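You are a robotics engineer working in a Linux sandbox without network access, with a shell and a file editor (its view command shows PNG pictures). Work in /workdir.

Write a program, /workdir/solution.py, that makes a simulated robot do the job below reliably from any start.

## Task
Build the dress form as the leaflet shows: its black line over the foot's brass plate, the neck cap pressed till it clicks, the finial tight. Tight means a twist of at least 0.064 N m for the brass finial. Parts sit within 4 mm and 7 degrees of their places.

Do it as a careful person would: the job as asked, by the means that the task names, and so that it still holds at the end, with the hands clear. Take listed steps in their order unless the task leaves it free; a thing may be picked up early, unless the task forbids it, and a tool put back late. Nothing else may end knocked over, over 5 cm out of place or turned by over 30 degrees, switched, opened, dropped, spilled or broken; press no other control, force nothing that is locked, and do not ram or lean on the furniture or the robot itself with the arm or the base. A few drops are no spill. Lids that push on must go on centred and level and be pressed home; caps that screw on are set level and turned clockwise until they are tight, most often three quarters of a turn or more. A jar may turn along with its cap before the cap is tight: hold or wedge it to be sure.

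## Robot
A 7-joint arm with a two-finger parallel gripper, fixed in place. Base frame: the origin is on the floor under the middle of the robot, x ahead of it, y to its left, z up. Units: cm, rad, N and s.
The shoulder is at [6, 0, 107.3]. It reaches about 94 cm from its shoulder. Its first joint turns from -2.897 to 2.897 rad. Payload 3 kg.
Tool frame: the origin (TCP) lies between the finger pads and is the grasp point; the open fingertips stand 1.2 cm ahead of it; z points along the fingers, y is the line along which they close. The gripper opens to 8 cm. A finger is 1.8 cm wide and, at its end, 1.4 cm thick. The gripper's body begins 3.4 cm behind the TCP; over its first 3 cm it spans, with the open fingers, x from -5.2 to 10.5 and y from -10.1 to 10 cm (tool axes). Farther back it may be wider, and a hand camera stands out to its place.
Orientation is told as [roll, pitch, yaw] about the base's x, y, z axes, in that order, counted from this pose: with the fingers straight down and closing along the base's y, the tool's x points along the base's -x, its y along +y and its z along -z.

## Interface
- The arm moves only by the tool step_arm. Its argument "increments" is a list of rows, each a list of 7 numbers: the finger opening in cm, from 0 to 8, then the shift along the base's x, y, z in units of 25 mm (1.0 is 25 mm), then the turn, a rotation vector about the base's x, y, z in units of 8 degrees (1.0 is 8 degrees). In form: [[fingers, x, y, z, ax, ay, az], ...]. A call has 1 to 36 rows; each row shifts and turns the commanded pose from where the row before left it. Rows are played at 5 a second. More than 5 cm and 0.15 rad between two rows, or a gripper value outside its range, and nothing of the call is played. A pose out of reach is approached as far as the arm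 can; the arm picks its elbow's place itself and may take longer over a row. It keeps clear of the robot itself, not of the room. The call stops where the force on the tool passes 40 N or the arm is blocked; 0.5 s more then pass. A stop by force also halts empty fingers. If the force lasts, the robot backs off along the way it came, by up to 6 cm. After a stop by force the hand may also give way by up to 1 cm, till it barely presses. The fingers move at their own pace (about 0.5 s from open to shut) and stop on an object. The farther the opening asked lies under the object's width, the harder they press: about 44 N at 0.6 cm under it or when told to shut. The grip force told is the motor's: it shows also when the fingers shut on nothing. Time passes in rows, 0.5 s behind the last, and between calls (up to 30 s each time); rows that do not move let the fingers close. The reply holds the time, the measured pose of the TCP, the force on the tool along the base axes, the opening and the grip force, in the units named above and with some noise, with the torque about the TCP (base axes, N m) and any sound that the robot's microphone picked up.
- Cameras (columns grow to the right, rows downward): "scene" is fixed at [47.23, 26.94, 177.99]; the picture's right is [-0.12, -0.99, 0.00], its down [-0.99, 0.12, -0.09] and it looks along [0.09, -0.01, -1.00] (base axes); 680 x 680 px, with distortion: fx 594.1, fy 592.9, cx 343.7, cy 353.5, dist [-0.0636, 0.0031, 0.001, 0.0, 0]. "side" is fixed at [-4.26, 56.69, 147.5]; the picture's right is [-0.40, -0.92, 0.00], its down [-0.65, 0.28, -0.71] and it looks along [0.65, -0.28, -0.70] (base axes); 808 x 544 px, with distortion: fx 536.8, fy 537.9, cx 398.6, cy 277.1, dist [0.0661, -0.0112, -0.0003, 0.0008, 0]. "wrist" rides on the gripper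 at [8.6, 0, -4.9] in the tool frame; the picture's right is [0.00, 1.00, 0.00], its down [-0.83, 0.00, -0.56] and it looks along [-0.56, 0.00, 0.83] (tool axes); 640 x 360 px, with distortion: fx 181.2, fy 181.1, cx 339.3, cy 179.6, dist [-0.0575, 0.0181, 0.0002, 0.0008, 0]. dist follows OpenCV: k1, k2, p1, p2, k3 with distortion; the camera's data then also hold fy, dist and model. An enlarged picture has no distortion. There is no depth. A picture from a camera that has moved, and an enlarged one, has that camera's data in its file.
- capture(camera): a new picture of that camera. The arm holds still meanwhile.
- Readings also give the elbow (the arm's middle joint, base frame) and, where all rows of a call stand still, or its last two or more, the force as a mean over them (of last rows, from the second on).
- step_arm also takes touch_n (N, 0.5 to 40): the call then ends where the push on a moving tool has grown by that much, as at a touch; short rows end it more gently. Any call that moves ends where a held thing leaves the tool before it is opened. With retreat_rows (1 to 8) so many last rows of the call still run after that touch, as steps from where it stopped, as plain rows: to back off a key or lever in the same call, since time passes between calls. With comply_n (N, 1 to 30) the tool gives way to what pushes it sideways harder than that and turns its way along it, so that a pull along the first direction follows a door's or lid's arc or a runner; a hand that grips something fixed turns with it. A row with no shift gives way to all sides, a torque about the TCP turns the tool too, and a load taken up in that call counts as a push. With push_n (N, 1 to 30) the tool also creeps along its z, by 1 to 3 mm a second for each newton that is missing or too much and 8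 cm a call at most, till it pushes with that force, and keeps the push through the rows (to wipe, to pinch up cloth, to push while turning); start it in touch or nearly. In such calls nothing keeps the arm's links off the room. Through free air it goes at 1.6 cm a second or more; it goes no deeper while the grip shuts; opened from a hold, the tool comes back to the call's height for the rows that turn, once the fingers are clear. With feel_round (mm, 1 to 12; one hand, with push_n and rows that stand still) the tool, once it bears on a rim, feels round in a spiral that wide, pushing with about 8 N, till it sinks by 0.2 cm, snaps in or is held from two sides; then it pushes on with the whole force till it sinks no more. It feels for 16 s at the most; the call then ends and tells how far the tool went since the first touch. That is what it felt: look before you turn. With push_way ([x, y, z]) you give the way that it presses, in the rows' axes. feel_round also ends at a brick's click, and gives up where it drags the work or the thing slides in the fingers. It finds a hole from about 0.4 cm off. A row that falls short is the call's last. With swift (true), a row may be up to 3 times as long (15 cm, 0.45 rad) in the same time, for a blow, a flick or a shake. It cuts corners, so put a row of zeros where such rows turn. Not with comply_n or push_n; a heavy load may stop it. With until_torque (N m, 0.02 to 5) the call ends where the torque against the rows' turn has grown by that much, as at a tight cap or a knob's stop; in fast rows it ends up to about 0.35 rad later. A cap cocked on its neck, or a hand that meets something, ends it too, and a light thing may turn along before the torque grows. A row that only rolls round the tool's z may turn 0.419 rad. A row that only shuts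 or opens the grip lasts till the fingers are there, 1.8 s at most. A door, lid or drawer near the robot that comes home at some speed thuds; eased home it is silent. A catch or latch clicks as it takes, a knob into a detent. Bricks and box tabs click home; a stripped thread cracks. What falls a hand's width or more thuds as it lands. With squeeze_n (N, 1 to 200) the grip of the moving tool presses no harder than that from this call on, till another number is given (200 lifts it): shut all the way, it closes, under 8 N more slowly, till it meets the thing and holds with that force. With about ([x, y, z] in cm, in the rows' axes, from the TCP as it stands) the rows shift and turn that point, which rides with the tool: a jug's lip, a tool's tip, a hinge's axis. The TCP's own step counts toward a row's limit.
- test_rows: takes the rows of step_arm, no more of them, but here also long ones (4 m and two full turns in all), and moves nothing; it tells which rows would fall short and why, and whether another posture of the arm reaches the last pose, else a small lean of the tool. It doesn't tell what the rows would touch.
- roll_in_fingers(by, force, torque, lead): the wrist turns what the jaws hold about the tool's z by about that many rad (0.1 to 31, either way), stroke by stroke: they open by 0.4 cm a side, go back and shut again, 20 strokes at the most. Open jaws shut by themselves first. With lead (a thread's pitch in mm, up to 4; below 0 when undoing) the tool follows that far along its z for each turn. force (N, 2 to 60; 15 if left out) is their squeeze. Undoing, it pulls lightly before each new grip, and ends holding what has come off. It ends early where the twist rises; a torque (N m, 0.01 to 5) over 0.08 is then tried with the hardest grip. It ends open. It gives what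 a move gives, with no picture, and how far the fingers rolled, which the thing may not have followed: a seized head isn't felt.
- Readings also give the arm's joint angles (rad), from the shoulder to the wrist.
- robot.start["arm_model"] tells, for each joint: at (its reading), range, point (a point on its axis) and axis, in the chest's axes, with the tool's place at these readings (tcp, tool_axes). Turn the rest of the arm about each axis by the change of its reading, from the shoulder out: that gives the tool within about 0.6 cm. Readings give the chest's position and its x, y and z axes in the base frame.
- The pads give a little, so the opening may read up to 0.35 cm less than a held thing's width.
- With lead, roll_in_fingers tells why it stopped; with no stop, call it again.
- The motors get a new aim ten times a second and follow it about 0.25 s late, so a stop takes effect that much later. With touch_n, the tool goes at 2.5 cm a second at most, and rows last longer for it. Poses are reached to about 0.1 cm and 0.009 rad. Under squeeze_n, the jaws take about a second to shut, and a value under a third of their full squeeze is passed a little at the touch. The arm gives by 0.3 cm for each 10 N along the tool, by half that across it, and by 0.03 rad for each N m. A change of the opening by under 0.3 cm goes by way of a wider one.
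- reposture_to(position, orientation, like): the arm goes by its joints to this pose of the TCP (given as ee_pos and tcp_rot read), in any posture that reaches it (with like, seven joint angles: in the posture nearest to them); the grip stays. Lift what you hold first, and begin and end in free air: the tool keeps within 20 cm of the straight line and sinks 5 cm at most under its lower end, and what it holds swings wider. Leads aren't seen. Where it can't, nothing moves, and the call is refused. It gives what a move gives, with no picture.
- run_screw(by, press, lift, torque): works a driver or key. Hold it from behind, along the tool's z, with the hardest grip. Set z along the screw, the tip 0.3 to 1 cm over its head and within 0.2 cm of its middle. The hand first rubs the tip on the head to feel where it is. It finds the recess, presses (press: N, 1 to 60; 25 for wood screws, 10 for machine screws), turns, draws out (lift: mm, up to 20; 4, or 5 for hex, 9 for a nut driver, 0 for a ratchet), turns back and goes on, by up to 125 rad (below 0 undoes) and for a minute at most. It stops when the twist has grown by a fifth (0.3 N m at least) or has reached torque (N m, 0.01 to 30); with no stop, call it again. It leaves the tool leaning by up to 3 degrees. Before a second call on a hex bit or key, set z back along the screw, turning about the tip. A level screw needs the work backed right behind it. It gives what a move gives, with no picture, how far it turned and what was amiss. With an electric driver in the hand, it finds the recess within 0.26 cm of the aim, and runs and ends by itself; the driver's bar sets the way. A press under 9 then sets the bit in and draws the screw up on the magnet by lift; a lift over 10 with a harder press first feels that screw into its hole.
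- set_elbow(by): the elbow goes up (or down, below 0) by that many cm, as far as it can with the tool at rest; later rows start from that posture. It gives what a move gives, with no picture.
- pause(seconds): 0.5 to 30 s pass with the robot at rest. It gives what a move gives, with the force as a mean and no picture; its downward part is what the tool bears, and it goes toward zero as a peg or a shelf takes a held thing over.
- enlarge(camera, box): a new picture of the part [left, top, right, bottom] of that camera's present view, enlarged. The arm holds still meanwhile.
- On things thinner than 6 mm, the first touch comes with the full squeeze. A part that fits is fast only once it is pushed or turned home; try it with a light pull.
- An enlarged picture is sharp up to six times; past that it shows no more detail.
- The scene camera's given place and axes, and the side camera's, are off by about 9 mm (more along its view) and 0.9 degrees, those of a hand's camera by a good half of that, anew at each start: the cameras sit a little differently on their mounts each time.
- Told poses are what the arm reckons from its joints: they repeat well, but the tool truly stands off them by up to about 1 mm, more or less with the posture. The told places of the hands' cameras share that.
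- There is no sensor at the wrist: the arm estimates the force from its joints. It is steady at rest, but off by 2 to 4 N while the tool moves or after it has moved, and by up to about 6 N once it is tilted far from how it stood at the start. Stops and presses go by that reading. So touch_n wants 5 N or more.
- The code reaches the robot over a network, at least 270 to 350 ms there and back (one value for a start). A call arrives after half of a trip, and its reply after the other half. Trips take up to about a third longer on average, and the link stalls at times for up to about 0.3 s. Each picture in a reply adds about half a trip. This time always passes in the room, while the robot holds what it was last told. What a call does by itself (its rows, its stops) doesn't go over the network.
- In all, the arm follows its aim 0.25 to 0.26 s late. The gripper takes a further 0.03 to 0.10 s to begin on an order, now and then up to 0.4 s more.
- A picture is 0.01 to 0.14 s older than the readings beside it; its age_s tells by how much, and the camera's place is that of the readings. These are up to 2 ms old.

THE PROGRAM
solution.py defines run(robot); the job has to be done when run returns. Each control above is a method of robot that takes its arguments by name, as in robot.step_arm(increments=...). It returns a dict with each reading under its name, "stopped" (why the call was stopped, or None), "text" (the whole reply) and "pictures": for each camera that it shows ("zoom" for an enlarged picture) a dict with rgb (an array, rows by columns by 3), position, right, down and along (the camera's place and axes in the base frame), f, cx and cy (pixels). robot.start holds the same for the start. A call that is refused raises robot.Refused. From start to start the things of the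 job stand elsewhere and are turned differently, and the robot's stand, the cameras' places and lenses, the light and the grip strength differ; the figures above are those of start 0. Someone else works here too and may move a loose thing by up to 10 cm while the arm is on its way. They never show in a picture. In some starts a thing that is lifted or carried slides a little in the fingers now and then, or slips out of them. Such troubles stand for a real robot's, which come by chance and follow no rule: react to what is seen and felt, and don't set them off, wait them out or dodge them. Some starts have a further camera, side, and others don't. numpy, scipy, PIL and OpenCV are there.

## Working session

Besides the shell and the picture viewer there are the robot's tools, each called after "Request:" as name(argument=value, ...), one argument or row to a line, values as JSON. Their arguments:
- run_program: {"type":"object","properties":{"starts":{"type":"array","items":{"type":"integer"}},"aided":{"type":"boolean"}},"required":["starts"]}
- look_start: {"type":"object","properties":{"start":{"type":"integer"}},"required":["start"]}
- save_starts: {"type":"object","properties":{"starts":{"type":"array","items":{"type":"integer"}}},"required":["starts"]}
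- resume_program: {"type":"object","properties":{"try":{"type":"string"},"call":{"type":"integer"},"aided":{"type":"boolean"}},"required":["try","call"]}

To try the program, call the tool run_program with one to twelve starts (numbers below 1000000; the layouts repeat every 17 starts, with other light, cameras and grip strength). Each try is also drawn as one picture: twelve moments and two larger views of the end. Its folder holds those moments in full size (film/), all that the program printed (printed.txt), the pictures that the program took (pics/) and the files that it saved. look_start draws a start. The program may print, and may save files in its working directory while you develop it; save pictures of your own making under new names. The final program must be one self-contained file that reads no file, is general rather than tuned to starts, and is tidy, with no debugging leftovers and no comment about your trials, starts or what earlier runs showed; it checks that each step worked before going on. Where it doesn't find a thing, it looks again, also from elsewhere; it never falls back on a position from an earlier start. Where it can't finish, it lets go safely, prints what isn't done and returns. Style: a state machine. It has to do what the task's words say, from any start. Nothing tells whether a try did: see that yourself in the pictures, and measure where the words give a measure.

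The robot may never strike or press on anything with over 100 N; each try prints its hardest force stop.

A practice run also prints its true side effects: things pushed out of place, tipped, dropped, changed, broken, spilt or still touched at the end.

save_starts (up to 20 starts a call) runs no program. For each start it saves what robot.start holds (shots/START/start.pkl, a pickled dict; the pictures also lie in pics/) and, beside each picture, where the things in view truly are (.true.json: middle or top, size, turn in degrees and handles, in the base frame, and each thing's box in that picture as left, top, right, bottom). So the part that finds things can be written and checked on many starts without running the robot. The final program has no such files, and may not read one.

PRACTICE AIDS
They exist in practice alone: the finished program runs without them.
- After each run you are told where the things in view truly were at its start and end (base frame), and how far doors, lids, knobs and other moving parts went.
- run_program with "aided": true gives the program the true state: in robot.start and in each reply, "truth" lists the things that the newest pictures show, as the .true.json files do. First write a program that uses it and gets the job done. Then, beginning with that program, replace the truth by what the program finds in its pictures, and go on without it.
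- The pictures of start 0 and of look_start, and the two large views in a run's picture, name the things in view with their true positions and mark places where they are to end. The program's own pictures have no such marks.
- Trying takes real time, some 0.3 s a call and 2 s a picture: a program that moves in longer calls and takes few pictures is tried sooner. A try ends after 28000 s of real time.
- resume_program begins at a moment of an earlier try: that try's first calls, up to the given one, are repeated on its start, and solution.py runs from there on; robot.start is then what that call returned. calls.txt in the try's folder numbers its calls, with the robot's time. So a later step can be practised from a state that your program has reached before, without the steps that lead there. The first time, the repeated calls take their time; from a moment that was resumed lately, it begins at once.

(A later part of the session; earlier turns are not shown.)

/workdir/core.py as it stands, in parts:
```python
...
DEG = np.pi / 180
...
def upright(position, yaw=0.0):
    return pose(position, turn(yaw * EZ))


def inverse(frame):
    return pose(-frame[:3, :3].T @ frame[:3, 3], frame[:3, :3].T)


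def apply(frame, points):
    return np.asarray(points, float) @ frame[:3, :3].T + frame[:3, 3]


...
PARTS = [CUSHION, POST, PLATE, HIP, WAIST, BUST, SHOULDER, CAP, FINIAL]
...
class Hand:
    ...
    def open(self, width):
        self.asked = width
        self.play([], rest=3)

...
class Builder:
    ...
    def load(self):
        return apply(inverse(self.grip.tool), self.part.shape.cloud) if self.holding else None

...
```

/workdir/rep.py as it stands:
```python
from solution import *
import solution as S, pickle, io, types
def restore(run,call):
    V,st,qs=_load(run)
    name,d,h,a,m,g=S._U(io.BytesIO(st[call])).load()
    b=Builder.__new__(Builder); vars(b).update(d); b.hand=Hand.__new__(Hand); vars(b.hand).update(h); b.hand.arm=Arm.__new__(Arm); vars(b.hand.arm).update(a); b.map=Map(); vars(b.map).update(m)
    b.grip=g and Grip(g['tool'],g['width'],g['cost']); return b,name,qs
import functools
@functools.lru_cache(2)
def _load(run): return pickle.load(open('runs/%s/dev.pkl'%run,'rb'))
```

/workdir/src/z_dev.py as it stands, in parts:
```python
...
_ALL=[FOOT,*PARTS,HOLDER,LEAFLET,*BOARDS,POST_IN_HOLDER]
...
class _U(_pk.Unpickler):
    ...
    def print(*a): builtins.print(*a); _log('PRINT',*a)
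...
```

Request:
run_program(
  starts=[153,154,155,156,157,158,159,160,162,164,166,167],
  aided=true,
)

```text
start 153: the program ran to its end; ended at 1257 s after 582 calls; force stops 0; side effects: none; picture: runs/021_start153/film.png
truly, at the start (base frame, cm): dress form foot middle [60.0, 36.6, 75.2], turned 71.0 degrees; pin cushion middle [53.7, 52.5, 75.7], turned -72.0 degrees; turned post middle [47.0, 48.9, 79.6], turned -45.0 degrees; oval plate middle [39.0, 61.2, 76.2], turned -147.0 degrees; hip section middle [82.1, 8.5, 78.2], turned -114.0 degrees; waist section middle [27.3, 41.8, 77.3], turned 155.0 degrees; bust section middle [71.5, 25.2, 77.9], turned 110.0 degrees; shoulder section middle [51.1, 68.6, 77.8], turned -102.0 degrees; neck cap middle [58.0, 10.2, 75.1], turned 83.0 degrees; brass finial middle [90.9, 21.5, 76.2], turned -8.0 degrees; dress form parts board middle [78.1, 17.8, 74.4], turned -46.0 degrees
truly, at the end (base frame, cm): dress form foot middle [60.0, 36.6, 75.2], turned 71.0 degrees; pin cushion middle [59.9, 36.6, 77.3], turned -30.0 degrees; turned post middle [60.0, 36.7, 79.5], turned -108.0 degrees; oval plate middle [60.0, 36.6, 84.0], turned -109.0 degrees; hip section middle [59.9, 36.7, 86.9], turned 69.0 degrees; waist section middle [60.0, 36.6, 91.6], turned 69.0 degrees; bust section middle [60.5, 36.5, 96.0], turned 71.0 degrees; shoulder section middle [60.2, 36.6, 100.4], turned 72.0 degrees; neck cap middle [60.1, 36.6, 104.2], turned 95.0 degrees; brass finial middle [60.1, 36.6, 105.8], turned -27.0 degrees
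oval plate, carry: the arm was stopped: FORCED DROP
waist section, carry: the arm was stopped: FORCED DROP
neck cap, carry: the arm was stopped: FORCED DROP
finial, carry: the arm was stopped: FORCED DROP
The dress form is built.
real 1937 s, clock 1257, calls 582

start 154: the program ran to its end; ended at 1177 s after 554 calls; force stops 0; side effects: none; picture: runs/021_start154/film.png
truly, at the start (base frame, cm): dress form foot middle [60.1, 48.0, 75.2], turned -105.0 degrees; pin cushion middle [48.6, 36.5, 74.9], turned -23.0 degrees; turned post middle [43.6, 59.2, 79.6], turned -45.0 degrees; oval plate middle [19.0, 66.8, 76.2], turned 10.0 degrees; hip section middle [87.5, 26.1, 78.2], turned 5.0 degrees; waist section middle [49.0, 64.1, 78.1], turned -134.0 degrees; bust section middle [78.5, 16.2, 77.9], turned 130.0 degrees; shoulder section middle [34.9, 77.0, 78.1], turned -67.0 degrees; neck cap middle [59.2, 16.5, 75.1], turned -81.0 degrees; brass finial middle [76.4, 37.5, 76.2], turned 160.0 degrees
truly, at the end (base frame, cm): dress form foot middle [60.1, 48.0, 75.2], turned -105.0 degrees; pin cushion middle [60.1, 48.1, 77.3], turned -12.0 degrees; turned post middle [60.1, 48.0, 79.5], turned -107.0 degrees; oval plate middle [60.1, 48.0, 84.0], turned -106.0 degrees; hip section middle [60.3, 47.9, 86.9], turned -106.0 degrees; waist section middle [60.2, 47.9, 91.6], turned -108.0 degrees; bust section middle [59.8, 48.1, 96.0], turned -107.0 degrees; shoulder section middle [60.1, 48.0, 100.4], turned -105.0 degrees; neck cap middle [60.2, 48.0, 104.2], turned -95.0 degrees; brass finial middle [60.2, 48.0, 105.8], turned 12.0 degrees
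hip section, carry: the arm was stopped: FORCED DROP
pin cushion, grasp: it is no longer where it was measured
pin cushion, inspect: it is not where it was thought to be
pin cushion, carry: the arm was stopped: FORCED DROP
finial, carry: the arm was stopped: FORCED DROP
The dress form is built.
real 1783 s, clock 1177, calls 554

start 155: the program ran to its end; ended at 1483 s after 688 calls; force stops 0; side effects: none; picture: runs/021_start155/film.png
truly, at the start (base frame, cm): dress form foot middle [49.6, 27.8, 75.2], turned 24.0 degrees; pin cushion middle [39.9, 19.6, 74.9], turned -115.0 degrees; turned post middle [36.2, 38.0, 79.6], turned -41.0 degrees; oval plate middle [25.2, 57.0, 76.2], turned -79.0 degrees; hip section middle [85.4, 2.9, 78.1], turned 175.0 degrees; waist section middle [27.7, 24.8, 78.0], turned 5.0 degrees; bust section middle [72.8, -4.6, 77.9], turned 152.0 degrees; shoulder section middle [42.1, 47.5, 78.1], turned -54.0 degrees; neck cap middle [55.8, 16.4, 75.9], turned -118.0 degrees; brass finial middle [66.1, 22.0, 76.2], turned -19.0 degrees; dress form parts board middle [65.7, 6.3, 74.4], turned -50.0 degrees
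truly, at the end (base frame, cm): dress form foot middle [49.7, 27.8, 75.2], turned 24.0 degrees; pin cushion middle [49.7, 27.8, 77.3], turned -76.0 degrees; turned post middle [49.7, 27.8, 79.5], turned -158.0 degrees; oval plate middle [49.7, 27.8, 84.0], turned -158.0 degrees; hip section middle [49.7, 28.0, 86.9], turned 21.0 degrees; waist section middle [49.8, 27.8, 91.6], turned 21.0 degrees; bust section middle [49.9, 27.4, 96.0], turned 23.0 degrees; shoulder section middle [49.9, 27.6, 100.4], turned 24.0 degrees; neck cap middle [49.8, 27.7, 104.0], turned -5.0 degrees; brass finial middle [49.8, 27.7, 105.7], turned -78.0 degrees
finial, carry: the arm was stopped: FORCED DROP
hip section, carry: the arm was stopped: FORCED DROP
waist section, carry: the arm was stopped: FORCED DROP
bust section, carry: the arm was stopped: FORCED DROP
bust section, carry: the arm was stopped: stopped in row 7: the held thing left the tool; the commanded pose is now the measured one
shoulder section, grasp: it is no longer where it was measured
shoulder section, inspect: it is not where it was thought to be
The dress form is built.
real 2342 s, clock 1482, calls 688

start 156: the program ran to its end; ended at 1754 s after 858 calls; force stops 0; side effects: none; picture: runs/021_start156/film.png
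truly, at the start (base frame, cm): dress form foot middle [52.2, 20.2, 75.2], turned -42.0 degrees; pin cushion middle [47.7, 39.9, 75.7], turned -115.0 degrees; turned post middle [40.1, 34.4, 79.6], turned -45.0 degrees; oval plate middle [15.7, 42.7, 76.2], turned -56.0 degrees; hip section middle [83.2, -0.1, 78.2], turned 37.0 degrees; waist section middle [29.3, 40.1, 78.1], turned 2.0 degrees; bust section middle [72.0, 8.5, 77.9], turned 40.0 degrees; shoulder section middle [33.3, 59.0, 78.1], turned -94.0 degrees; neck cap middle [56.9, 10.7, 75.6], turned -108.0 degrees; brass finial middle [58.2, -10.7, 75.4], turned 176.0 degrees
truly, at the end (base frame, cm): dress form foot middle [52.3, 20.2, 75.2], turned -42.0 degrees; pin cushion middle [52.4, 20.2, 77.3], turned -163.0 degrees; turned post middle [52.3, 20.2, 79.5], turned -43.0 degrees; oval plate middle [52.3, 20.2, 84.0], turned 139.0 degrees; hip section middle [52.4, 20.4, 86.9], turned -42.0 degrees; waist section middle [52.3, 20.2, 91.6], turned -42.0 degrees; bust section middle [52.0, 19.9, 96.0], turned -40.0 degrees; shoulder section middle [52.1, 20.1, 100.4], turned -41.0 degrees; neck cap middle [52.2, 20.2, 104.2], turned -55.0 degrees; brass finial middle [52.2, 20.2, 105.8], turned 21.0 degrees
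neck cap, carry: the arm was stopped: FORCED DROP
pin cushion, seat: it did not go onto its seat
bust section, carry: the arm was stopped: FORCED DROP
bust section, carry: it has left the fingers
shoulder section, carry: the arm was stopped: FORCED DROP
shoulder section, carry: the arm was stopped: stopped in row 16: the held thing left the tool; the commanded pose is now the measured one
finial, carry: the arm was stopped: FORCED DROP
finial, carry: the arm was stopped: stopped in row 9: the held thing left the tool; the commanded pose is now the measured one
finial, carry: the arm was stopped: stopped in row 7: the held thing left the tool; the commanded pose is now the measured one
The dress form is built.
real 2486 s, clock 1754, calls 858

start 157: the program ran to its end; ended at 1129 s after 496 calls; force stops 0; side effects: none; picture: runs/021_start157/film.png
truly, at the start (base frame, cm): dress form foot middle [30.2, 52.9, 75.2], turned -65.0 degrees; pin cushion middle [12.5, 56.5, 75.7], turned 152.0 degrees; turned post middle [11.9, 63.8, 79.6], turned -46.0 degrees; oval plate middle [-5.6, 54.5, 75.4], turned -51.0 degrees; hip section middle [52.4, 28.3, 78.2], turned 60.0 degrees; waist section middle [2.2, 61.2, 78.1], turned 50.0 degrees; bust section middle [47.7, 16.0, 77.9], turned 178.0 degrees; shoulder section middle [15.8, 83.7, 77.8], turned 178.0 degrees; neck cap middle [58.9, 47.1, 75.1], turned -14.0 degrees; brass finial middle [26.0, 38.6, 75.4], turned 167.0 degrees; dress form parts board middle [46.0, 29.8, 74.4], turned -46.0 degrees
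truly, at the end (base frame, cm): dress form foot middle [30.2, 52.9, 75.2], turned -65.0 degrees; pin cushion middle [30.2, 53.0, 77.3], turned 102.0 degrees; turned post middle [30.2, 52.9, 79.5], turned -64.0 degrees; oval plate middle [30.2, 53.0, 84.0], turned -64.0 degrees; hip section middle [30.4, 53.0, 86.9], turned -65.0 degrees; waist section middle [30.3, 53.0, 91.6], turned -66.0 degrees; bust section middle [29.9, 52.8, 96.0], turned -66.0 degrees; shoulder section middle [30.2, 52.9, 100.4], turned -65.0 degrees; neck cap middle [30.2, 53.0, 104.2], turned -79.0 degrees; brass finial middle [30.2, 53.0, 105.8], turned 179.0 degrees
bust section, carry: the arm was stopped: FORCED DROP
finial, carry: the arm was stopped: FORCED DROP
The dress form is built.
real 1883 s, clock 1129, calls 496

start 158: the program ran to its end; ended at 611 s after 250 calls; force stops 0; side effects: none; picture: runs/021_start158/film.png
truly, at the start (base frame, cm): dress form foot middle [51.1, 41.1, 75.2], turned 160.0 degrees; pin cushion middle [42.6, 26.7, 74.9], turned 156.0 degrees; turned post middle [33.0, 48.6, 79.6], turned -45.0 degrees; oval plate middle [25.3, 31.7, 75.9], turned 129.0 degrees; hip section middle [82.9, 20.0, 78.1], turned 2.0 degrees; waist section middle [7.2, 52.9, 78.0], turned 63.0 degrees; bust section middle [55.7, 17.8, 77.9], turned 161.0 degrees; shoulder section middle [35.4, 64.9, 78.1], turned 145.0 degrees; neck cap middle [58.4, -3.9, 75.1], turned 64.0 degrees; brass finial middle [35.5, 23.8, 75.4], turned -73.0 degrees
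truly, at the end (base frame, cm): dress form foot middle [51.1, 41.1, 75.2], turned 160.0 degrees; pin cushion middle [51.2, 41.2, 77.3], turned 0.0 degrees; turned post middle [43.5, 43.0, 74.9], turned 17.0 degrees; oval plate middle [25.3, 31.7, 75.9], turned 129.0 degrees; hip section middle [82.9, 20.0, 78.1], turned 2.0 degrees; waist section middle [7.2, 52.9, 78.0], turned 63.0 degrees; bust section middle [55.7, 17.8, 77.9], turned 161.0 degrees; shoulder section middle [35.4, 64.9, 78.1], turned 145.0 degrees; neck cap middle [58.4, -3.9, 75.1], turned 64.0 degrees; brass finial middle [35.5, 23.8, 75.4], turned -73.0 degrees
pin cushion, carry: the arm was stopped: stopped in row 11: the held thing left the tool; the commanded pose is now the measured one
pin cushion, carry: it has left the fingers
post, carry: the arm was stopped: FORCED DROP
Not done: the post, the oval plate, the hip section, the waist section, the bust section, the shoulder section, the neck cap, the finial, the black line over the brass plate
real 935 s, clock 611, calls 250

start 159: the program ran to its end; ended at 1811 s after 938 calls; force stops 0; side effects: none; picture: runs/021_start159/film.png
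truly, at the start (base frame, cm): dress form foot middle [58.5, 36.3, 75.2], turned 59.0 degrees; pin cushion middle [40.7, 59.7, 75.7], turned 1.0 degrees; turned post middle [43.6, 45.0, 79.6], turned -45.0 degrees; oval plate middle [34.7, 34.0, 76.2], turned 165.0 degrees; hip section middle [58.5, 5.8, 77.8], turned -36.0 degrees; waist section middle [48.5, 52.9, 78.1], turned 56.0 degrees; bust section middle [45.4, 19.8, 77.1], turned 11.0 degrees; shoulder section middle [42.2, 70.6, 77.7], turned -43.0 degrees; neck cap middle [84.8, 4.1, 75.9], turned 155.0 degrees; brass finial middle [74.8, 31.9, 76.2], turned -123.0 degrees; dress form parts board middle [38.0, 50.7, 75.2], turned -45.0 degrees
truly, at the end (base frame, cm): dress form foot middle [58.5, 36.3, 75.2], turned 59.0 degrees; pin cushion middle [58.5, 36.2, 77.3], turned 74.0 degrees; turned post middle [58.9, 36.4, 79.6], turned 59.0 degrees; oval plate middle [59.4, 36.5, 84.2], turned -121.0 degrees; hip section middle [59.9, 36.8, 87.0], turned 59.0 degrees; waist section middle [61.1, 36.9, 91.5], turned 59.0 degrees; bust section middle [62.4, 36.9, 95.7], turned 60.0 degrees; shoulder section middle [63.1, 37.3, 100.1], turned 59.0 degrees; neck cap middle [63.8, 37.5, 103.8], turned -71.0 degrees; brass finial middle [64.2, 37.6, 106.0], turned -107.0 degrees
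finial, carry: the arm was stopped: FORCED DROP
waist section, carry: the arm was stopped: FORCED DROP
neck cap, carry: the arm was stopped: FORCED DROP
finial, inspect: it is not where it was thought to be
finial, inspect: it is not where it was thought to be
finial, inspect: it is not where it was thought to be
finial, inspect: it is not where it was thought to be
finial, inspect: it is not where it was thought to be
finial, inspect: it is not where it was thought to be
finial, inspect: it is not where it was thought to be
finial, seek: no clear way
finial, seek: no clear way
Not done: the finial, the black line over the brass plate
real 2548 s, clock 1810, calls 938

start 160: the program ran to its end; ended at 1417 s after 671 calls; force stops 0; side effects: none; picture: runs/021_start160/film.png
truly, at the start (base frame, cm): dress form foot middle [63.1, 30.3, 75.2], turned 158.0 degrees; pin cushion middle [37.5, 24.9, 74.9], turned 14.0 degrees; turned post middle [47.2, 41.5, 79.6], turned -45.0 degrees; oval plate middle [23.8, 49.6, 76.2], turned 28.0 degrees; hip section middle [82.7, 17.9, 78.2], turned -3.0 degrees; waist section middle [55.8, 43.7, 78.1], turned 139.0 degrees; bust section middle [79.0, 1.3, 77.9], turned -70.0 degrees; shoulder section middle [34.4, 41.3, 78.1], turned -168.0 degrees; neck cap middle [56.0, 15.3, 75.1], turned -58.0 degrees; brass finial middle [66.8, 1.8, 76.2], turned -135.0 degrees
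truly, at the end (base frame, cm): dress form foot middle [63.1, 30.3, 75.2], turned 158.0 degrees; pin cushion middle [63.1, 30.3, 77.3], turned -10.0 degrees; turned post middle [63.1, 30.3, 79.5], turned -23.0 degrees; oval plate middle [63.1, 30.3, 84.0], turned 156.0 degrees; hip section middle [63.1, 30.1, 86.9], turned 154.0 degrees; waist section middle [63.2, 30.2, 91.6], turned 156.0 degrees; bust section middle [63.3, 30.6, 96.0], turned 157.0 degrees; shoulder section middle [63.2, 30.4, 100.4], turned 158.0 degrees; neck cap middle [63.1, 30.3, 104.2], turned -96.0 degrees; brass finial middle [63.1, 30.3, 105.8], turned 157.0 degrees
oval plate, carry: the arm was stopped: FORCED DROP
hip section, carry: the arm was stopped: FORCED DROP
waist section, carry: the arm was stopped: FORCED DROP
neck cap, grasp: it is no longer where it was measured
The dress form is built.
real 2123 s, clock 1417, calls 671

start 162: the program ran to its end; ended at 1422 s after 617 calls; force stops 0; side effects: none; picture: runs/021_start162/film.png
truly, at the start (base frame, cm): dress form foot middle [50.8, 26.7, 75.2], turned 55.0 degrees; pin cushion middle [53.0, 50.9, 75.7], turned -59.0 degrees; turned post middle [43.2, 45.3, 79.6], turned -47.0 degrees; oval plate middle [33.9, 51.1, 76.2], turned 121.0 degrees; hip section middle [87.2, 12.3, 78.2], turned 99.0 degrees; waist section middle [29.2, 64.7, 77.9], turned 105.0 degrees; bust section middle [65.6, 21.6, 77.9], turned -46.0 degrees; shoulder section middle [18.8, 50.2, 78.1], turned -80.0 degrees; neck cap middle [64.5, -2.0, 75.7], turned -160.0 degrees; brass finial middle [76.4, -3.2, 76.2], turned -31.0 degrees; dress form parts board middle [37.8, 51.2, 75.2], turned -47.0 degrees
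truly, at the end (base frame, cm): dress form foot middle [50.8, 26.7, 75.2], turned 55.0 degrees; pin cushion middle [50.8, 26.7, 77.3], turned -93.0 degrees; turned post middle [50.8, 26.7, 79.5], turned 55.0 degrees; oval plate middle [50.8, 26.7, 84.0], turned 55.0 degrees; hip section middle [50.7, 26.8, 86.9], turned 53.0 degrees; waist section middle [50.9, 26.7, 91.6], turned 53.0 degrees; bust section middle [51.3, 26.4, 96.0], turned 54.0 degrees; shoulder section middle [51.0, 26.6, 100.4], turned 55.0 degrees; neck cap middle [50.9, 26.7, 104.0], turned -135.0 degrees; brass finial middle [50.9, 26.7, 105.7], turned 6.0 degrees
finial, carry: the arm was stopped: FORCED DROP
neck cap, carry: the arm was stopped: FORCED DROP
finial, seat: it did not go onto its seat
finial, seat: it did not go onto its seat
finial, seat: it did not go onto its seat
The dress form is built.
real 2222 s, clock 1422, calls 617

start 164: the program ran to its end; ended at 1658 s after 770 calls; force stops 0; side effects: none; picture: runs/021_start164/film.png
truly, at the start (base frame, cm): dress form foot middle [57.7, 28.1, 75.2], turned 155.0 degrees; pin cushion middle [44.5, 59.0, 75.7], turned -44.0 degrees; turned post middle [47.2, 41.5, 79.6], turned -45.0 degrees; oval plate middle [27.8, 47.6, 76.2], turned 158.0 degrees; hip section middle [74.8, 19.8, 78.2], turned 99.0 degrees; waist section middle [34.6, 62.2, 77.9], turned -110.0 degrees; bust section middle [45.9, 18.5, 77.1], turned 132.0 degrees; shoulder section middle [51.3, 49.4, 78.1], turned -21.0 degrees; neck cap middle [73.3, 8.6, 75.9], turned 23.0 degrees; brass finial middle [56.3, 8.7, 75.4], turned 31.0 degrees
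truly, at the end (base frame, cm): dress form foot middle [57.7, 28.1, 75.2], turned 155.0 degrees; pin cushion middle [57.8, 28.1, 77.3], turned -69.0 degrees; turned post middle [57.7, 28.1, 79.5], turned 155.0 degrees; oval plate middle [57.7, 28.1, 84.0], turned 154.0 degrees; hip section middle [57.6, 27.9, 86.9], turned 152.0 degrees; waist section middle [57.7, 28.1, 91.6], turned 151.0 degrees; bust section middle [57.9, 28.5, 96.0], turned 153.0 degrees; shoulder section middle [57.8, 28.2, 100.4], turned 155.0 degrees; neck cap middle [57.7, 28.1, 104.2], turned 29.0 degrees; brass finial middle [57.7, 28.1, 105.8], turned 50.0 degrees
pin cushion, carry: the arm was stopped: FORCED DROP
post, carry: the arm was stopped: FORCED DROP
hip section, carry: the arm was stopped: FORCED DROP
waist section, carry: the arm was stopped: FORCED DROP
neck cap, carry: the arm was stopped: FORCED DROP
finial, grasp: it is no longer where it was measured
finial, carry: the arm was stopped: FORCED DROP
The dress form is built.
real 2372 s, clock 1658, calls 770

start 166: the program ran to its end; ended at 1880 s after 1004 calls; force stops 0; side effects: form finial on the floor; picture: runs/021_start166/film.png
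truly, at the start (base frame, cm): dress form foot middle [39.8, 22.4, 75.2], turned 173.0 degrees; pin cushion middle [22.9, 28.9, 75.4], turned -153.0 degrees; turned post middle [33.0, 41.5, 79.6], turned -45.0 degrees; oval plate middle [10.4, 51.4, 76.2], turned 53.0 degrees; hip section middle [63.0, 23.4, 78.2], turned 49.0 degrees; waist section middle [31.0, 51.1, 78.1], turned 169.0 degrees; bust section middle [47.4, 36.0, 77.1], turned 123.0 degrees; shoulder section middle [38.3, 63.8, 77.3], turned -151.0 degrees; neck cap middle [75.9, 11.1, 75.9], turned 84.0 degrees; brass finial middle [89.0, 12.3, 75.4], turned 160.0 degrees; dress form parts board middle [64.3, 8.9, 74.4], turned -39.0 degrees
truly, at the end (base frame, cm): dress form foot middle [39.8, 22.4, 75.2], turned 173.0 degrees; pin cushion middle [39.8, 22.4, 77.3], turned -161.0 degrees; turned post middle [39.8, 22.4, 79.5], turned 173.0 degrees; oval plate middle [39.8, 22.3, 84.0], turned -7.0 degrees; hip section middle [39.8, 22.2, 86.9], turned 173.0 degrees; waist section middle [39.9, 22.3, 91.6], turned 172.0 degrees; bust section middle [40.0, 22.7, 96.0], turned 173.0 degrees; shoulder section middle [40.0, 22.5, 100.4], turned 172.0 degrees; neck cap middle [40.0, 22.4, 104.2], turned 63.0 degrees; brass finial middle [59.6, -16.0, 1.2], turned 63.0 degrees
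finial, carry: the arm was stopped: FORCED DROP
post, carry: the arm was stopped: FORCED DROP
hip section, carry: the arm was stopped: FORCED DROP
hip section, seat: it did not go onto its seat
waist section, carry: it has left the fingers
bust section, carry: the arm was stopped: FORCED DROP
finial, grasp: the fingers met something
finial, grasp: the fingers met something
finial, grasp: the fingers met something
finial, grasp: the fingers met something
finial, grasp: the fingers met something
finial, grasp: the fingers met something
finial, grasp: the fingers met something
finial, grasp: the fingers met something
finial, grasp: the fingers met something
finial, grasp: the fingers met something
finial, refind: the arm was stopped while it set its elbow
finial, inspect: it is not where it was thought to be
finial, inspect: it is not where it was thought to be
finial, inspect: it is not where it was thought to be
Not done: the finial, the black line over the brass plate
real 2559 s, clock 1880, calls 1004

start 167: the program ran to its end; ended at 1799 s after 854 calls; force stops 0; side effects: none; picture: runs/021_start167/film.png
truly, at the start (base frame, cm): dress form foot middle [59.6, 41.0, 75.2], turned -112.0 degrees; pin cushion middle [34.0, 45.9, 75.7], turned -154.0 degrees; turned post middle [43.8, 52.0, 79.6], turned -39.0 degrees; oval plate middle [48.5, 33.2, 75.4], turned -34.0 degrees; hip section middle [64.2, 9.2, 78.1], turned -143.0 degrees; waist section middle [37.8, 75.1, 78.1], turned -30.0 degrees; bust section middle [69.5, 30.3, 77.9], turned 137.0 degrees; shoulder section middle [44.8, 64.4, 78.1], turned -144.0 degrees; neck cap middle [77.5, 10.4, 75.9], turned -77.0 degrees; brass finial middle [49.8, 22.5, 75.4],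 turned 31.0 degrees
truly, at the end (base frame, cm): dress form foot middle [59.6, 41.0, 75.2], turned -112.0 degrees; pin cushion middle [59.6, 40.9, 77.3], turned -160.0 degrees; turned post middle [59.6, 41.0, 79.5], turned 68.0 degrees; oval plate middle [59.6, 41.0, 84.0], turned -111.0 degrees; hip section middle [59.7, 40.9, 86.9], turned -112.0 degrees; waist section middle [59.6, 40.9, 91.6], turned -112.0 degrees; bust section middle [59.2, 41.2, 96.0], turned -113.0 degrees; shoulder section middle [59.4, 41.0, 100.4], turned -112.0 degrees; neck cap middle [23.6, 51.6, 75.8], turned -45.0 degrees; brass finial middle [49.8, 22.5, 75.4], turned 31.0 degrees
hip section, carry: the arm was stopped: FORCED DROP
bust section, carry: the arm was stopped: FORCED DROP
shoulder section, carry: the arm was stopped: FORCED DROP
neck cap, carry: the arm was stopped: FORCED DROP
Not done: the neck cap, the finial, the black line over the brass plate
real 2641 s, clock 1799, calls 854
```

```bash
cd /workdir && awk '/FORCED DROP/{n++} n>=5' runs/021_start159/log.txt | grep -v "rightway" | cut -c1-200 | sed -n 1,75p
```

```text
FORCED DROP
     #397 step_arm {} [80.11, 15.16, 93.08] F [0.0, -1.4, -0.2] open 0.0 heard: thud
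PRINT neck cap, carry: the arm was stopped: FORCED DROP
== #397 t=756 real 1091 RECOVER neck cap  j3 0.09 dq 0.10 
== #399 t=759 real 1094 CHOOSE neck cap  j3 0.10 dq 0.10 
== #399 t=759 real 1094 INSPECT shoulder section  j3 0.10 dq 0.10 
   recognise shoulder section 0.79 [0.79] moved [-0.04  0.07 -0.05] err [-0.    0.12 -0.05] yaw -0.1 tilt 0.1/0 cpu 0.3
   recognise shoulder section 0.78 [0.79 0.77] moved [ 0.02 -0.03  0.02] err [ 0.02  0.08 -0.03] yaw -0.1 tilt 0.2/0 cpu 0.4
== #406 t=770 real 1106 CHOOSE shoulder section  j3 0.08 dq 0.08 
== #406 t=770 real 1106 SEEK neck cap  j3 0.08 dq 0.08 
   located neck cap [82.54 16.07 76.12] tilt 140 err [-1.7  -0.2  -0.55] yaw 0.0 tilt 139.5/138
== #420 t=786 real 1141 INSPECT neck cap  j3 -0.11 dq 0.15 
   recognise neck cap 0.89 [0.89] moved [ 0.03 -0.08  0.48] err [ 0.1  -0.07 -0.04] yaw 0.0 tilt 137.9/138 cpu 0.9
   recognise neck cap 0.87 [0.87 0.86] moved [-0.03  0.05  0.06] err [ 0.07 -0.03  0.01] yaw 0.0 tilt 138.1/138 cpu 1.3
== #429 t=819 real 1167 PLAN neck cap  j3 0.11 dq 0.13 
== #429 t=819 real 1173 GRASP neck cap staging j3 0.11 dq 0.13 grip pitch -96 cost 5.4
   fit grasp neck cap [0.88] moved [-0.14 -0.02  0.05] 0.0 err [-0.07 -0.04  0.06] yaw 0.0 tilt 138.1/138
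     #434 step_arm {'touch_n': 6} [83.61, 16.34, 76.5] F [-1.2, 0.0, -0.2] open 5.05 
   creep from [-1.98  0.22  2.18] to [ 0.09 -0.    0.01] turn [ 0.14  0.3  -0.1 ]
     #435 step_arm {'squeeze_n': 40} [83.58, 16.37, 76.5] F [-1.3, -0.2, -0.6] open 2.81 
== #436 t=841 real 1193 CARRY neck cap staging j3 -0.07 dq 0.08 
   in_hand 0.95 shift [-0.08  0.06  0.07] turn [-0.19  0.08  0.22] err [-0.02 -0.02  0.04] yaw 0.0 tilt 137.9/138
== #447 t=858 real 1221 PUT_ASIDE neck cap staging j3 0.20 dq 0.18 lean 72
   in_hand 0.91 shift [-0.02  0.01  0.01] turn [-0.03 -0.07 -0.35] err [ 0.03 -0.06  0.03] yaw 0.0 tilt 71.9/72
     #450 step_arm {'touch_n': 6} [63.93, 9.47, 76.71] F [-1.2, 0.1, 0.6] open 2.81 stopped in row 10: the force on the tool changed by as much as was asked; the commanded pose now lies on the row's l
   creep from [0.04 0.06 2.19] to [-0.05 -0.05  1.24] turn [ 0.12  0.09 -0.14]
== #452 t=866 real 1235 CHOOSE neck cap staging j3 0.21 dq 0.18 
== #452 t=866 real 1235 INSPECT neck cap  j3 0.21 dq 0.18 
   recognise neck cap 0.79 [0.79] moved [0.47 5.44 0.28] err [-0.01  0.27 -0.22] yaw 0.0 tilt 137.2/138 cpu 0.8
   recognise neck cap 0.70 [0.87 0.53] moved [ 0.07 -0.22  0.24] err [0.06 0.06 0.01] yaw 0.0 tilt 138.1/138 cpu 1.7
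== #457 t=875 real 1247 PLAN neck cap  j3 0.01 dq 0.01 
== #457 t=875 real 1255 GRASP neck cap staging j3 0.01 dq 0.01 grip pitch -108 cost 5.9
   fit grasp neck cap [0.92] moved [-0.04 -0.1   0.06] 0.1 err [ 0.01 -0.04  0.07] yaw 0.0 tilt 138.1/138
     #462 step_arm {'touch_n': 6} [64.36, 13.59, 76.58] F [0.9, -1.6, 1.5] open 5.02 
   creep from [ 0.01 -1.49  2.6 ] to [ 0.04  0.04 -0.01] turn [-0.11 -0.12 -0.02]
     #463 step_arm {'squeeze_n': 40} [64.37, 13.61, 76.5] F [0.8, -0.6, 0.6] open 2.77 
== #464 t=899 real 1276 CARRY neck cap staging j3 0.09 dq 0.06 
   in_hand 0.92 shift [-0.03  0.02 -0.01] turn [-0.13 -0.3  -1.78] err [ 0.06 -0.05 -0.04] yaw 0.0 tilt 137.9/138
== #469 t=910 real 1295 PUT_ASIDE neck cap staging j3 0.20 dq 0.18 lean 84
   in_hand 0.89 shift [-0.02  0.01  0.01] turn [-0.07  0.09 -1.13] err [ 0.05 -0.03  0.08] yaw 0.0 tilt 84.0/84
     #472 step_arm {'touch_n': 6} [63.98, 9.57, 76.58] F [-1.0, -0.4, 1.4] open 2.77 stopped in row 11: the force on the tool changed by as much as was asked; the commanded pose now lies on the row's 
   creep from [ 0.01 -0.01  2.25] to [-0.01 -0.01  1.16] turn [-0.02 -0.14  0.16]
== #474 t=919 real 1307 CHOOSE neck cap staging j3 0.17 dq 0.15 
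== #474 t=919 real 1307 INSPECT neck cap  j3 0.17 dq 0.15 
   recognise neck cap 0.93 [0.93] moved [-0.65  1.6   0.58] err [0.03 0.02 0.09] yaw 0.0 tilt 135.2/138 cpu 0.9
   recognise neck cap 0.90 [0.93 0.86] moved [-0.01 -0.    0.02] err [ 0.1  -0.05  0.07] yaw 0.0 tilt 138.0/138 cpu 1.3
== #479 t=927 real 1319 PLAN neck cap  j3 0.03 dq 0.02 
== #479 t=927 real 1326 GRASP neck cap staging j3 0.03 dq 0.02 grip pitch -108 cost 6.3
   fit grasp neck cap [0.96] moved [-0.04  0.1   0.04] -0.3 err [0.06 0.06 0.11] yaw 0.0 tilt 138.1/138
     #486 step_arm {'touch_n': 6} [63.53, 11.35, 76.76] F [0.2, 0.4, -1.3] open 5.08 
   creep from [-0.04  1.62  2.59] to [ 0.1  -0.12 -0.01] turn [ 0.02  0.11 -0.04]
     #487 step_arm {'squeeze_n': 40} [63.52, 11.37, 76.78] F [-0.5, 1.3, -0.7] open 2.81 
== #488 t=952 real 1350 CARRY neck cap staging j3 -0.17 dq 0.16 
   in_hand 0.96 shift [-0.03 -0.01  0.12] turn [ 0.06 -2.24  0.09] err [-0.02  0.07  0.04] yaw 0.0 tilt 135.8/135
== #493 t=962 real 1370 PUT_ASIDE neck cap staging j3 0.08 dq 0.08 lean 84
   in_hand 0.92 shift [-0.02 -0.    0.01] turn [ 0.02 -0.38  0.33] err [ 0.09 -0.02  0.06] yaw 0.0 tilt 83.6/83
     #496 step_arm {'touch_n': 6} [62.95, 12.38, 76.85] F [0.6, -0.7, -0.2] open 2.81 stopped in row 12: the force on the tool changed by as much as was asked; the commanded pose now lies on the row's
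   creep from [0.12 0.09 2.23] to [-0.   -0.    1.19] turn [ 0.02 -0.42  0.28]
== #498 t=971 real 1385 CHOOSE neck cap staging j3 0.09 dq 0.09 
== #498 t=971 real 1385 INSPECT neck cap  j3 0.09 dq 0.09 
   recognise neck cap 0.93 [0.93] moved [-2.93  1.03  0.48] err [ 0.05 -0.02 -0.02] yaw 0.0 tilt 138.5/138 cpu 1.1
   recognise neck cap 0.89 [0.88 0.9 ] moved [0.02 0.01 0.03] err [ 0.08 -0.02  0.02] yaw 0.0 tilt 138.0/138 cpu 1.4
== #502 t=978 real 1395 PLAN neck cap  j3 -0.00 dq 0.01 
== #502 t=978 real 1405 GRASP neck cap staging j3 -0.00 dq 0.01 grip pitch 120 cost 6.4
   fit grasp neck cap [0.84] moved [-0.05  0.02 -0.  ] 0.4 err [ 0.03 -0.    0.02] yaw 0.0 tilt 138.0/138
     #507 step_arm {'touch_n': 6} [60.26, 12.75, 76.58] F [1.8, -0.7, 0.2] open 5.02 
   creep from [-0.41 -0.82  2.8 ] to [ 0.02 -0.04  0.02] turn [-0.    0.22 -0.12]
     #508 step_arm {'squeeze_n': 40} [60.16, 12.75, 76.55] F [0.6, 0.2, 0.6] open 2.81 
== #509 t=1000 real 1425 CARRY neck cap staging j3 0.11 dq 0.06 
   in_hand 0.83 shift [0.01 0.   0.08] turn [ 0.    0.4  -0.13] err [-0.    0.06  0.01] yaw 0.0 tilt 137.8/137
== #514 t=1009 real 1442 PUT_ASIDE neck cap staging j3 -0.08 dq 0.09 lean 84
   in_hand 0.86 shift [-0.  0.  0.] turn [-0.02  0.12 -0.02] err [ 0.12  0.05 -0.09] yaw 0.0 tilt 83.7/83
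     #517 step_arm {'touch_n': 6} [62.93, 12.02, 76.67] F [0.8, -0.6, 0.9] open 2.81 stopped in row 11: the force on the tool changed by as much as was asked; the commanded pose now lies on the row's 
   creep from [-0.05  0.01  2.18] to [ 0.05 -0.05  1.15] turn [-0.09  0.04 -0.11]
== #519 t=1019 real 1457 CHOOSE neck cap staging j3 -0.08 dq 0.09 
```

View /workdir/runs/021_start159/film.png

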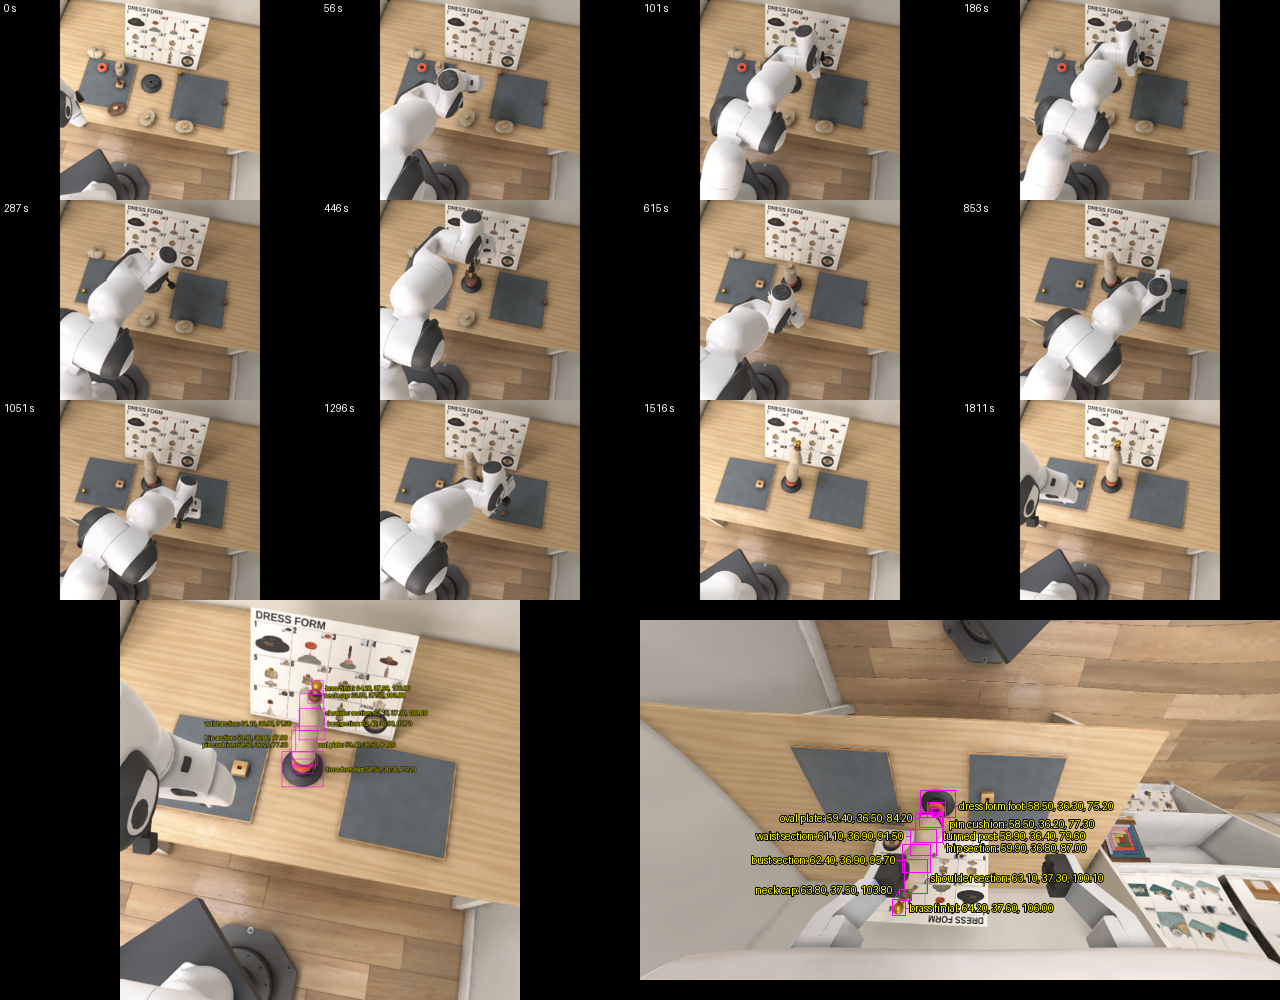

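```bash
cd /workdir && awk '/== #519/{n++} n>=1' runs/021_start159/log.txt | grep -v "rightway\|creep from\|CHOOSE\|in_hand\|PLAN\|fit grasp\|squeeze" | cut -c1-170 | awk '/SEAT neck cap/{p=1} p||/GRASP|PUT_ASIDE/' | sed -n 1,60p
```

```text
== #526 t=1031 real 1476 GRASP neck cap staging j3 -0.13 dq 0.12 grip pitch -120 cost 5.9
== #540 t=1062 real 1516 PUT_ASIDE neck cap staging j3 0.05 dq 0.03 lean 96
== #551 t=1080 real 1551 GRASP neck cap staging j3 -0.13 dq 0.15 grip pitch -120 cost 5.9
== #564 t=1115 real 1590 PUT_ASIDE neck cap staging j3 0.09 dq 0.02 lean 96
== #578 t=1137 real 1623 GRASP neck cap staging j3 -0.02 dq 0.00 grip pitch -108 cost 6.4
== #591 t=1169 real 1661 PUT_ASIDE neck cap staging j3 0.24 dq 0.21 lean 84
== #601 t=1186 real 1699 GRASP neck cap staging j3 0.00 dq 0.00 grip pitch 120 cost 5.9
== #613 t=1221 real 1738 PUT_ASIDE neck cap staging j3 -0.12 dq 0.12 lean 84
== #624 t=1242 real 1776 GRASP neck cap staging j3 0.09 dq 0.08 grip pitch 120 cost 6.1
== #635 t=1275 real 1810 PUT_ASIDE neck cap staging j3 0.01 dq 0.01 lean 84
== #646 t=1296 real 1844 GRASP neck cap  j3 -0.20 dq 0.19 grip pitch -60 cost 3.4
== #673 t=1350 real 1901 SEAT neck cap  j3 0.11 dq 0.12 
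   fit seat shoulder section [0.78] moved [ 0.04 -0.06  0.  ] -0.3 err [ 0.06  0.02 -0.03] yaw -0.3 tilt 0.1/0
     #681 step_arm {'touch_n': 6} [58.5, 35.87, 104.52] F [-0.3, -1.1, 2.3] open 2.77 stopped in row 12: the force on the tool changed by as much as was asked; the comman
== #683 t=1364 real 1920 INSPECT neck cap  j3 0.06 dq 0.05 
   recognise neck cap 0.91 [0.91] moved [0.06 0.04 0.03] err [ 0.1   0.02 -0.02] yaw 0.0 tilt 1.3/0 cpu 0.1
   recognise neck cap 0.91 [0.93 0.9 ] moved [-0.03 -0.03  0.07] err [ 0.05 -0.02  0.05] yaw 0.0 tilt 0.2/0 cpu 0.2
== #689 t=1375 real 1931 PRESS neck cap  j3 0.12 dq 0.11 
     #695 step_arm {'touch_n': 6} [58.8, 36.15, 105.63] F [-0.2, -2.8, 1.4] open 1.09 heard: snap | stopped in row 10: the force on the tool changed by as much as was ask
     #696 step_arm {'push_n': 24} [58.86, 36.21, 105.6] F [-1.1, -1.5, 24.8] open 1.09 
== #698 t=1392 real 1952 INSPECT neck cap  j3 0.08 dq 0.08 
   recognise neck cap 0.89 [0.89] moved [ 0.03  0.07 -0.09] err [ 0.08  0.06 -0.03] yaw 0.0 tilt 0.8/0 cpu 0.1
   recognise neck cap 0.87 [0.85 0.88] moved [-0.01 -0.03  0.06] err [0.08 0.01 0.03] yaw 0.0 tilt 0.6/0 cpu 0.2
== #702 t=1398 real 1959 INSPECT finial  j3 0.10 dq 0.10 
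   recognise finial 0.89 [0.89] moved [0.06 0.03 0.02] err [ 0.04  0.07 -0.07] yaw 0.0 tilt 0.6/0 cpu 0.1
   recognise finial 0.88 [0.87 0.88] moved [-0.   -0.01  0.01] err [ 0.03  0.06 -0.06] yaw 0.0 tilt 0.4/0 cpu 0.1
== #711 t=1413 real 1976 GRASP finial  j3 0.07 dq 0.07 grip pitch -0 cost 0.0
     #716 step_arm {'touch_n': 6} [25.46, 52.6, 76.52] F [0.3, -0.3, -0.5] open 4.49 
== #718 t=1428 real 1990 CARRY finial  j3 -0.09 dq 0.10 
== #722 t=1436 real 2003 SEAT finial  j3 -0.04 dq 0.05 
   fit seat neck cap [0.81] moved [ 0.07  0.02 -0.  ] 0.0 err [0.15 0.04 0.03] yaw 0.0 tilt 0.7/0
     #730 step_arm {'touch_n': 6} [59.02, 36.27, 107.04] F [-0.6, -0.6, 0.4] open 2.18 stopped in row 8: the force on the tool changed by as much as was asked; the comman
     #731 step_arm {'push_n': 10} [59.06, 36.24, 107.0] F [0.0, 0.5, 8.7] open 2.18 
     #732 step_arm {'push_n': 10, 'feel_round': 4} [59.13, 36.22, 106.97] F [-0.2, -0.7, 8.4] open 2.18 the tool went since the first touch: [0.09, -0.01, -0.01]
== #734 t=1470 real 2083 INSPECT finial  j3 -0.02 dq 0.02 
   recognise finial 0.47 [0.47] moved [ 0.21 -0.83  0.19] err [-3.07 -1.38  0.41] yaw 0.0 tilt 10.9/7 cpu 0.1
   recognise finial 0.16 [0.21 0.1 ] moved [-0.88  1.33  0.71] err [-4.69  0.05  1.08] yaw 0.0 tilt 30.1/9 cpu 0.2
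PRINT finial, inspect: it is not where it was thought to be
== #738 t=1476 real 2100 RECOVER finial  j3 -0.01 dq 0.01 
== #740 t=1479 real 2107 SEEK finial  j3 -0.00 dq 0.00 
   located finial [25.6  -5.87 74.42] tilt 14 err [-38.89 -43.48 -30.32] yaw 0.0 tilt 13.8/12
== #758 t=1498 real 2150 INSPECT finial  j3 -0.05 dq 0.07 
   recognise finial 0.41 [0.41] moved [-0.7   0.87  1.79] err [-38.03 -42.86 -30.85] yaw 0.0 tilt 144.9/12 cpu 1.3
   recognise finial 0.21 [0.31 0.12] moved [2.3  0.95 0.42] err [-35.3  -42.27 -30.16] yaw 0.0 tilt 39.9/12 cpu 1.6
PRINT finial, inspect: it is not where it was thought to be
== #766 t=1527 real 2176 RECOVER finial  j3 0.13 dq 0.13 
== #768 t=1532 real 2179 SEEK finial  j3 0.12 dq 0.12 
   located finial
== #781 t=1545 real 2200 INSPECT finial  j3 0.13 dq 0.13 
   recognise finial 0.22 [0.22] moved [-1.93  0.27  0.69] err [-41.7   15.96 -30.13] yaw 0.0 tilt 76.5/12 cpu 1.0
   recognise finial 0.16 [0.28 0.03] moved [-2.31 -1.28 -0.41] err [-41.64  14.23 -30.53] yaw 0.0 tilt 39.2/12 cpu 1.7
PRINT finial, inspect: it is not where it was thought to be
== #791 t=1567 real 2220 RECOVER finial  j3 0.18 dq 0.17 
== #793 t=1572 real 2223 SEEK finial  j3 0.17 dq 0.16 
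   located finial [21.97  7.1  74.42] tilt 15 err [-42.2  -30.83 -30.33] yaw 0.0 tilt 15.1/12
== #806 t=1584 real 2256 INSPECT finial  j3 -0.02 dq 0.02 
   recognise finial 0.40 [0.4] moved [ 4.71 -0.27  0.33] err [-36.54 -31.44 -30.88] yaw 0.0 tilt 74.0/12 cpu 1.1
   recognise finial 0.22 [0.23 0.21] moved [ 0.85  0.69 -0.19] err [-39.12 -29.18 -30.62] yaw 0.0 tilt 26.8/12 cpu 1.7
PRINT finial, inspect: it is not where it was thought to be
== #812 t=1611 real 2279 RECOVER finial  j3 0.16 dq 0.16 
```

```bash
cd /workdir && cat > t22.py <<'EOF'
from rep import *
import glob,sys
np.set_printoptions(precision=2,suppress=True,sign='+')
for d in sorted(glob.glob(sys.argv[1])):
    V,st,qs=pickle.load(open(d+'/dev.pkl','rb'))
    F=[v['truth'] for v in V if v['thing']==0 and v['truth']][-1]; Ff=upright(F['centre'],F['yaw']*DEG); out=[]; last=None
    for v in V:
        t=S._ALL[v['thing']]; T=v['truth']
        if T is None or t not in PARTS[1:] : continue
        o=apply(inverse(Ff),T['centre'])-(t.shape.low+t.shape.high)/2
        if np.hypot(*o[:2])<7 and abs(T['centre'][2]-74-t.seat-t.shape.middle[2])<0.9 and v['tag'] in('rec','seat'):
            s='%s%+.1f%+.1f/%d'%(t.name[:2],o[0],o[1],T['tilt'])
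            if s!=last: out.append(s)
            last=s
    print(d[-3:],' '.join(out))
EOF
python t22.py 'runs/02[01]_*'
```

```text
136 po-0.0+0.0/0 ov+0.1+0.0/0 hi+0.1+0.1/0 wa+0.2+0.1/0 bu+0.2+0.1/0
137 po+0.0-0.1/0 ov-0.1-0.1/0 hi-0.1-0.1/0 wa-0.1-0.1/0 bu-0.2-0.1/0 sh-0.1-0.1/0 ne-0.2-0.1/0 fi-0.1-0.0/0 fi+0.0-0.1/0
139 po+0.1+0.1/0 ov+0.1+0.1/0 hi+0.1+0.2/0 wa+0.2+0.2/0 bu+0.1+0.2/0 sh+0.2+0.2/0 ne+0.2+0.2/0 fi+0.1+0.3/0 fi+0.1+0.1/0
141 po-0.1-0.0/0 ov-0.1-0.0/0 hi-0.1-0.1/0 wa-0.2-0.1/0 bu-0.2-0.2/0 sh-0.1-0.2/0 ne-0.2-0.2/0 fi-0.3-0.2/0 fi-0.0+0.0/0
143 po-0.0+0.0/0 ov-0.1-0.0/0 hi-0.0-0.1/0 wa+0.0-0.1/0 bu-0.0-0.1/0 sh-0.1-0.3/0 ne-0.1-0.3/0 fi-0.0-0.2/0 fi-0.0+0.0/0
144 po-0.1+0.1/0 ov+0.0+0.1/0 hi-0.0+0.2/0 wa+0.1+0.2/0 bu+0.0+0.2/0 sh+0.1+0.2/0 ne+0.1+0.2/0 fi+0.1+0.2/0 fi+0.1+0.1/0
145 po-0.0+0.0/0 ov-0.0+0.0/0 hi+0.0+0.1/0 wa+0.0+0.1/0 bu+0.1+0.1/0 sh+0.1+0.2/0 ne+0.2+0.1/0 ne+3.7+3.7/12 fi+4.3+4.3/12
146 po-0.0+0.0/0 ov-0.0-0.1/0 hi+0.1+0.0/0 wa-0.0-0.0/0 bu+0.1-0.0/0 sh+0.1-0.0/0 ne-0.0+0.0/0 ne+0.0+0.1/0 fi-0.1+0.1/0 fi-0.1+0.0/0
147 po-0.0+0.0/0 ov-0.1-0.0/0 hi-0.0-0.1/0 wa-0.1-0.1/0 bu-0.2-0.1/0 sh-0.2-0.2/0 ne-0.2-0.2/0 fi-0.2-0.2/0 fi-0.1-0.0/0
148 po-0.0+0.0/0 ov-0.0+0.0/0 hi-0.1-0.0/0 wa-0.1-0.0/0 bu-0.0-0.0/0 sh-0.0+0.0/0 ne-0.0+0.0/0 fi-0.0+0.1/0 fi-0.0+0.0/0
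150 po-0.0+0.0/0 ov+0.0-0.1/0 hi-0.1+0.0/0 wa-0.0-0.0/0 bu+0.1-0.0/0 sh-0.1-0.0/0
152 po-0.1-0.0/0 ov-0.1-0.0/0 hi-0.1+0.0/0 wa-0.0+0.1/0 bu-0.1-0.0/0 sh-0.1-0.0/0 ne-0.1+0.1/0 ne-0.1-0.0/0 fi+0.0-0.1/0 fi-0.0+0.0/0
153 po-0.0+0.0/0 ov-0.0+0.0/0 hi+0.0+0.1/0 wa+0.1+0.1/0 bu+0.1+0.1/0 sh+0.1+0.1/0 ne+0.1+0.1/0 ne+0.1+0.0/0 fi+0.1+0.0/0
154 po-0.0+0.0/0 ov-0.1-0.0/0 hi-0.1+0.1/0 wa-0.2+0.1/0 bu-0.1+0.2/0 sh-0.2+0.1/0 ne-0.3+0.1/0 fi-0.3+0.1/0 fi-0.0+0.0/0
155 po+0.1-0.0/0 ov+0.1-0.0/0 hi+0.2-0.0/0 wa+0.2-0.1/0 bu+0.2-0.2/0 sh+0.2-0.2/0 ne+0.2-0.2/0 fi+0.2-0.2/0 fi+0.1-0.0/0
156 po+0.1+0.1/0 ov+0.1+0.1/0 hi+0.1+0.1/0 wa+0.1+0.0/0 bu+0.0+0.0/0 sh-0.0+0.1/0 ne+0.1+0.1/0 fi+0.1+0.1/0 fi-0.0+0.0/0
157 po-0.1+0.0/0 ov-0.1+0.0/0 hi-0.1+0.0/0 wa-0.2+0.0/0 bu-0.2-0.1/0 sh-0.3+0.0/0 ne-0.3+0.0/0 fi-0.4+0.2/0 fi-0.1+0.0/0
158 
159 po-0.1-0.1/0 ov-0.1-0.1/0 hi+0.0-0.0/0 wa+0.0-0.1/0 bu-0.0-0.2/0 sh-0.0-0.3/0 ne+0.0-0.2/0 fi+2.2-2.9/7 fi+3.0-3.2/9 fi+4.0-4.2/12
160 po-0.0+0.0/0 ov-0.0+0.0/0 hi-0.1+0.0/0 wa-0.1-0.1/0 bu-0.0-0.1/0 sh+0.0-0.2/0 ne-0.0-0.2/0 fi-0.0-0.2/0 fi-0.0+0.0/0
162 po-0.1-0.1/0 ov-0.1-0.1/0 hi+0.0-0.0/0 wa-0.0-0.0/0 bu+0.0+0.0/0 sh+0.1+0.0/0 ne+0.1-0.0/0 ne+0.0-0.1/0 ne+0.1-0.0/0 fi+0.1-0.0/0 fi-0.0+0.0/0
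164 po-0.1+0.1/0 ov-0.0+0.1/0 ov-0.0+0.0/0 hi+0.0+0.1/0 wa+0.0+0.1/0 bu-0.0+0.2/0 sh-0.0-0.1/0 bu-0.1-0.1/0 sh-0.1-0.2/0 ne-0.1-0.1/0 fi-0.1-0.1/0 fi-0.0+0.0/0
166 po-0.0+0.1/0 ov-0.0+0.1/0 ov-0.0+0.0/0 hi-0.0+0.0/0 wa-0.1-0.0/0 bu-0.2-0.0/0 sh-0.2-0.0/0 ne-0.2-0.0/0
167 po+0.0-0.1/0 ov-0.0+0.0/0 hi+0.1-0.0/0 wa+0.1+0.0/0 bu-0.0-0.0/0 sh+0.1-0.1/0
```

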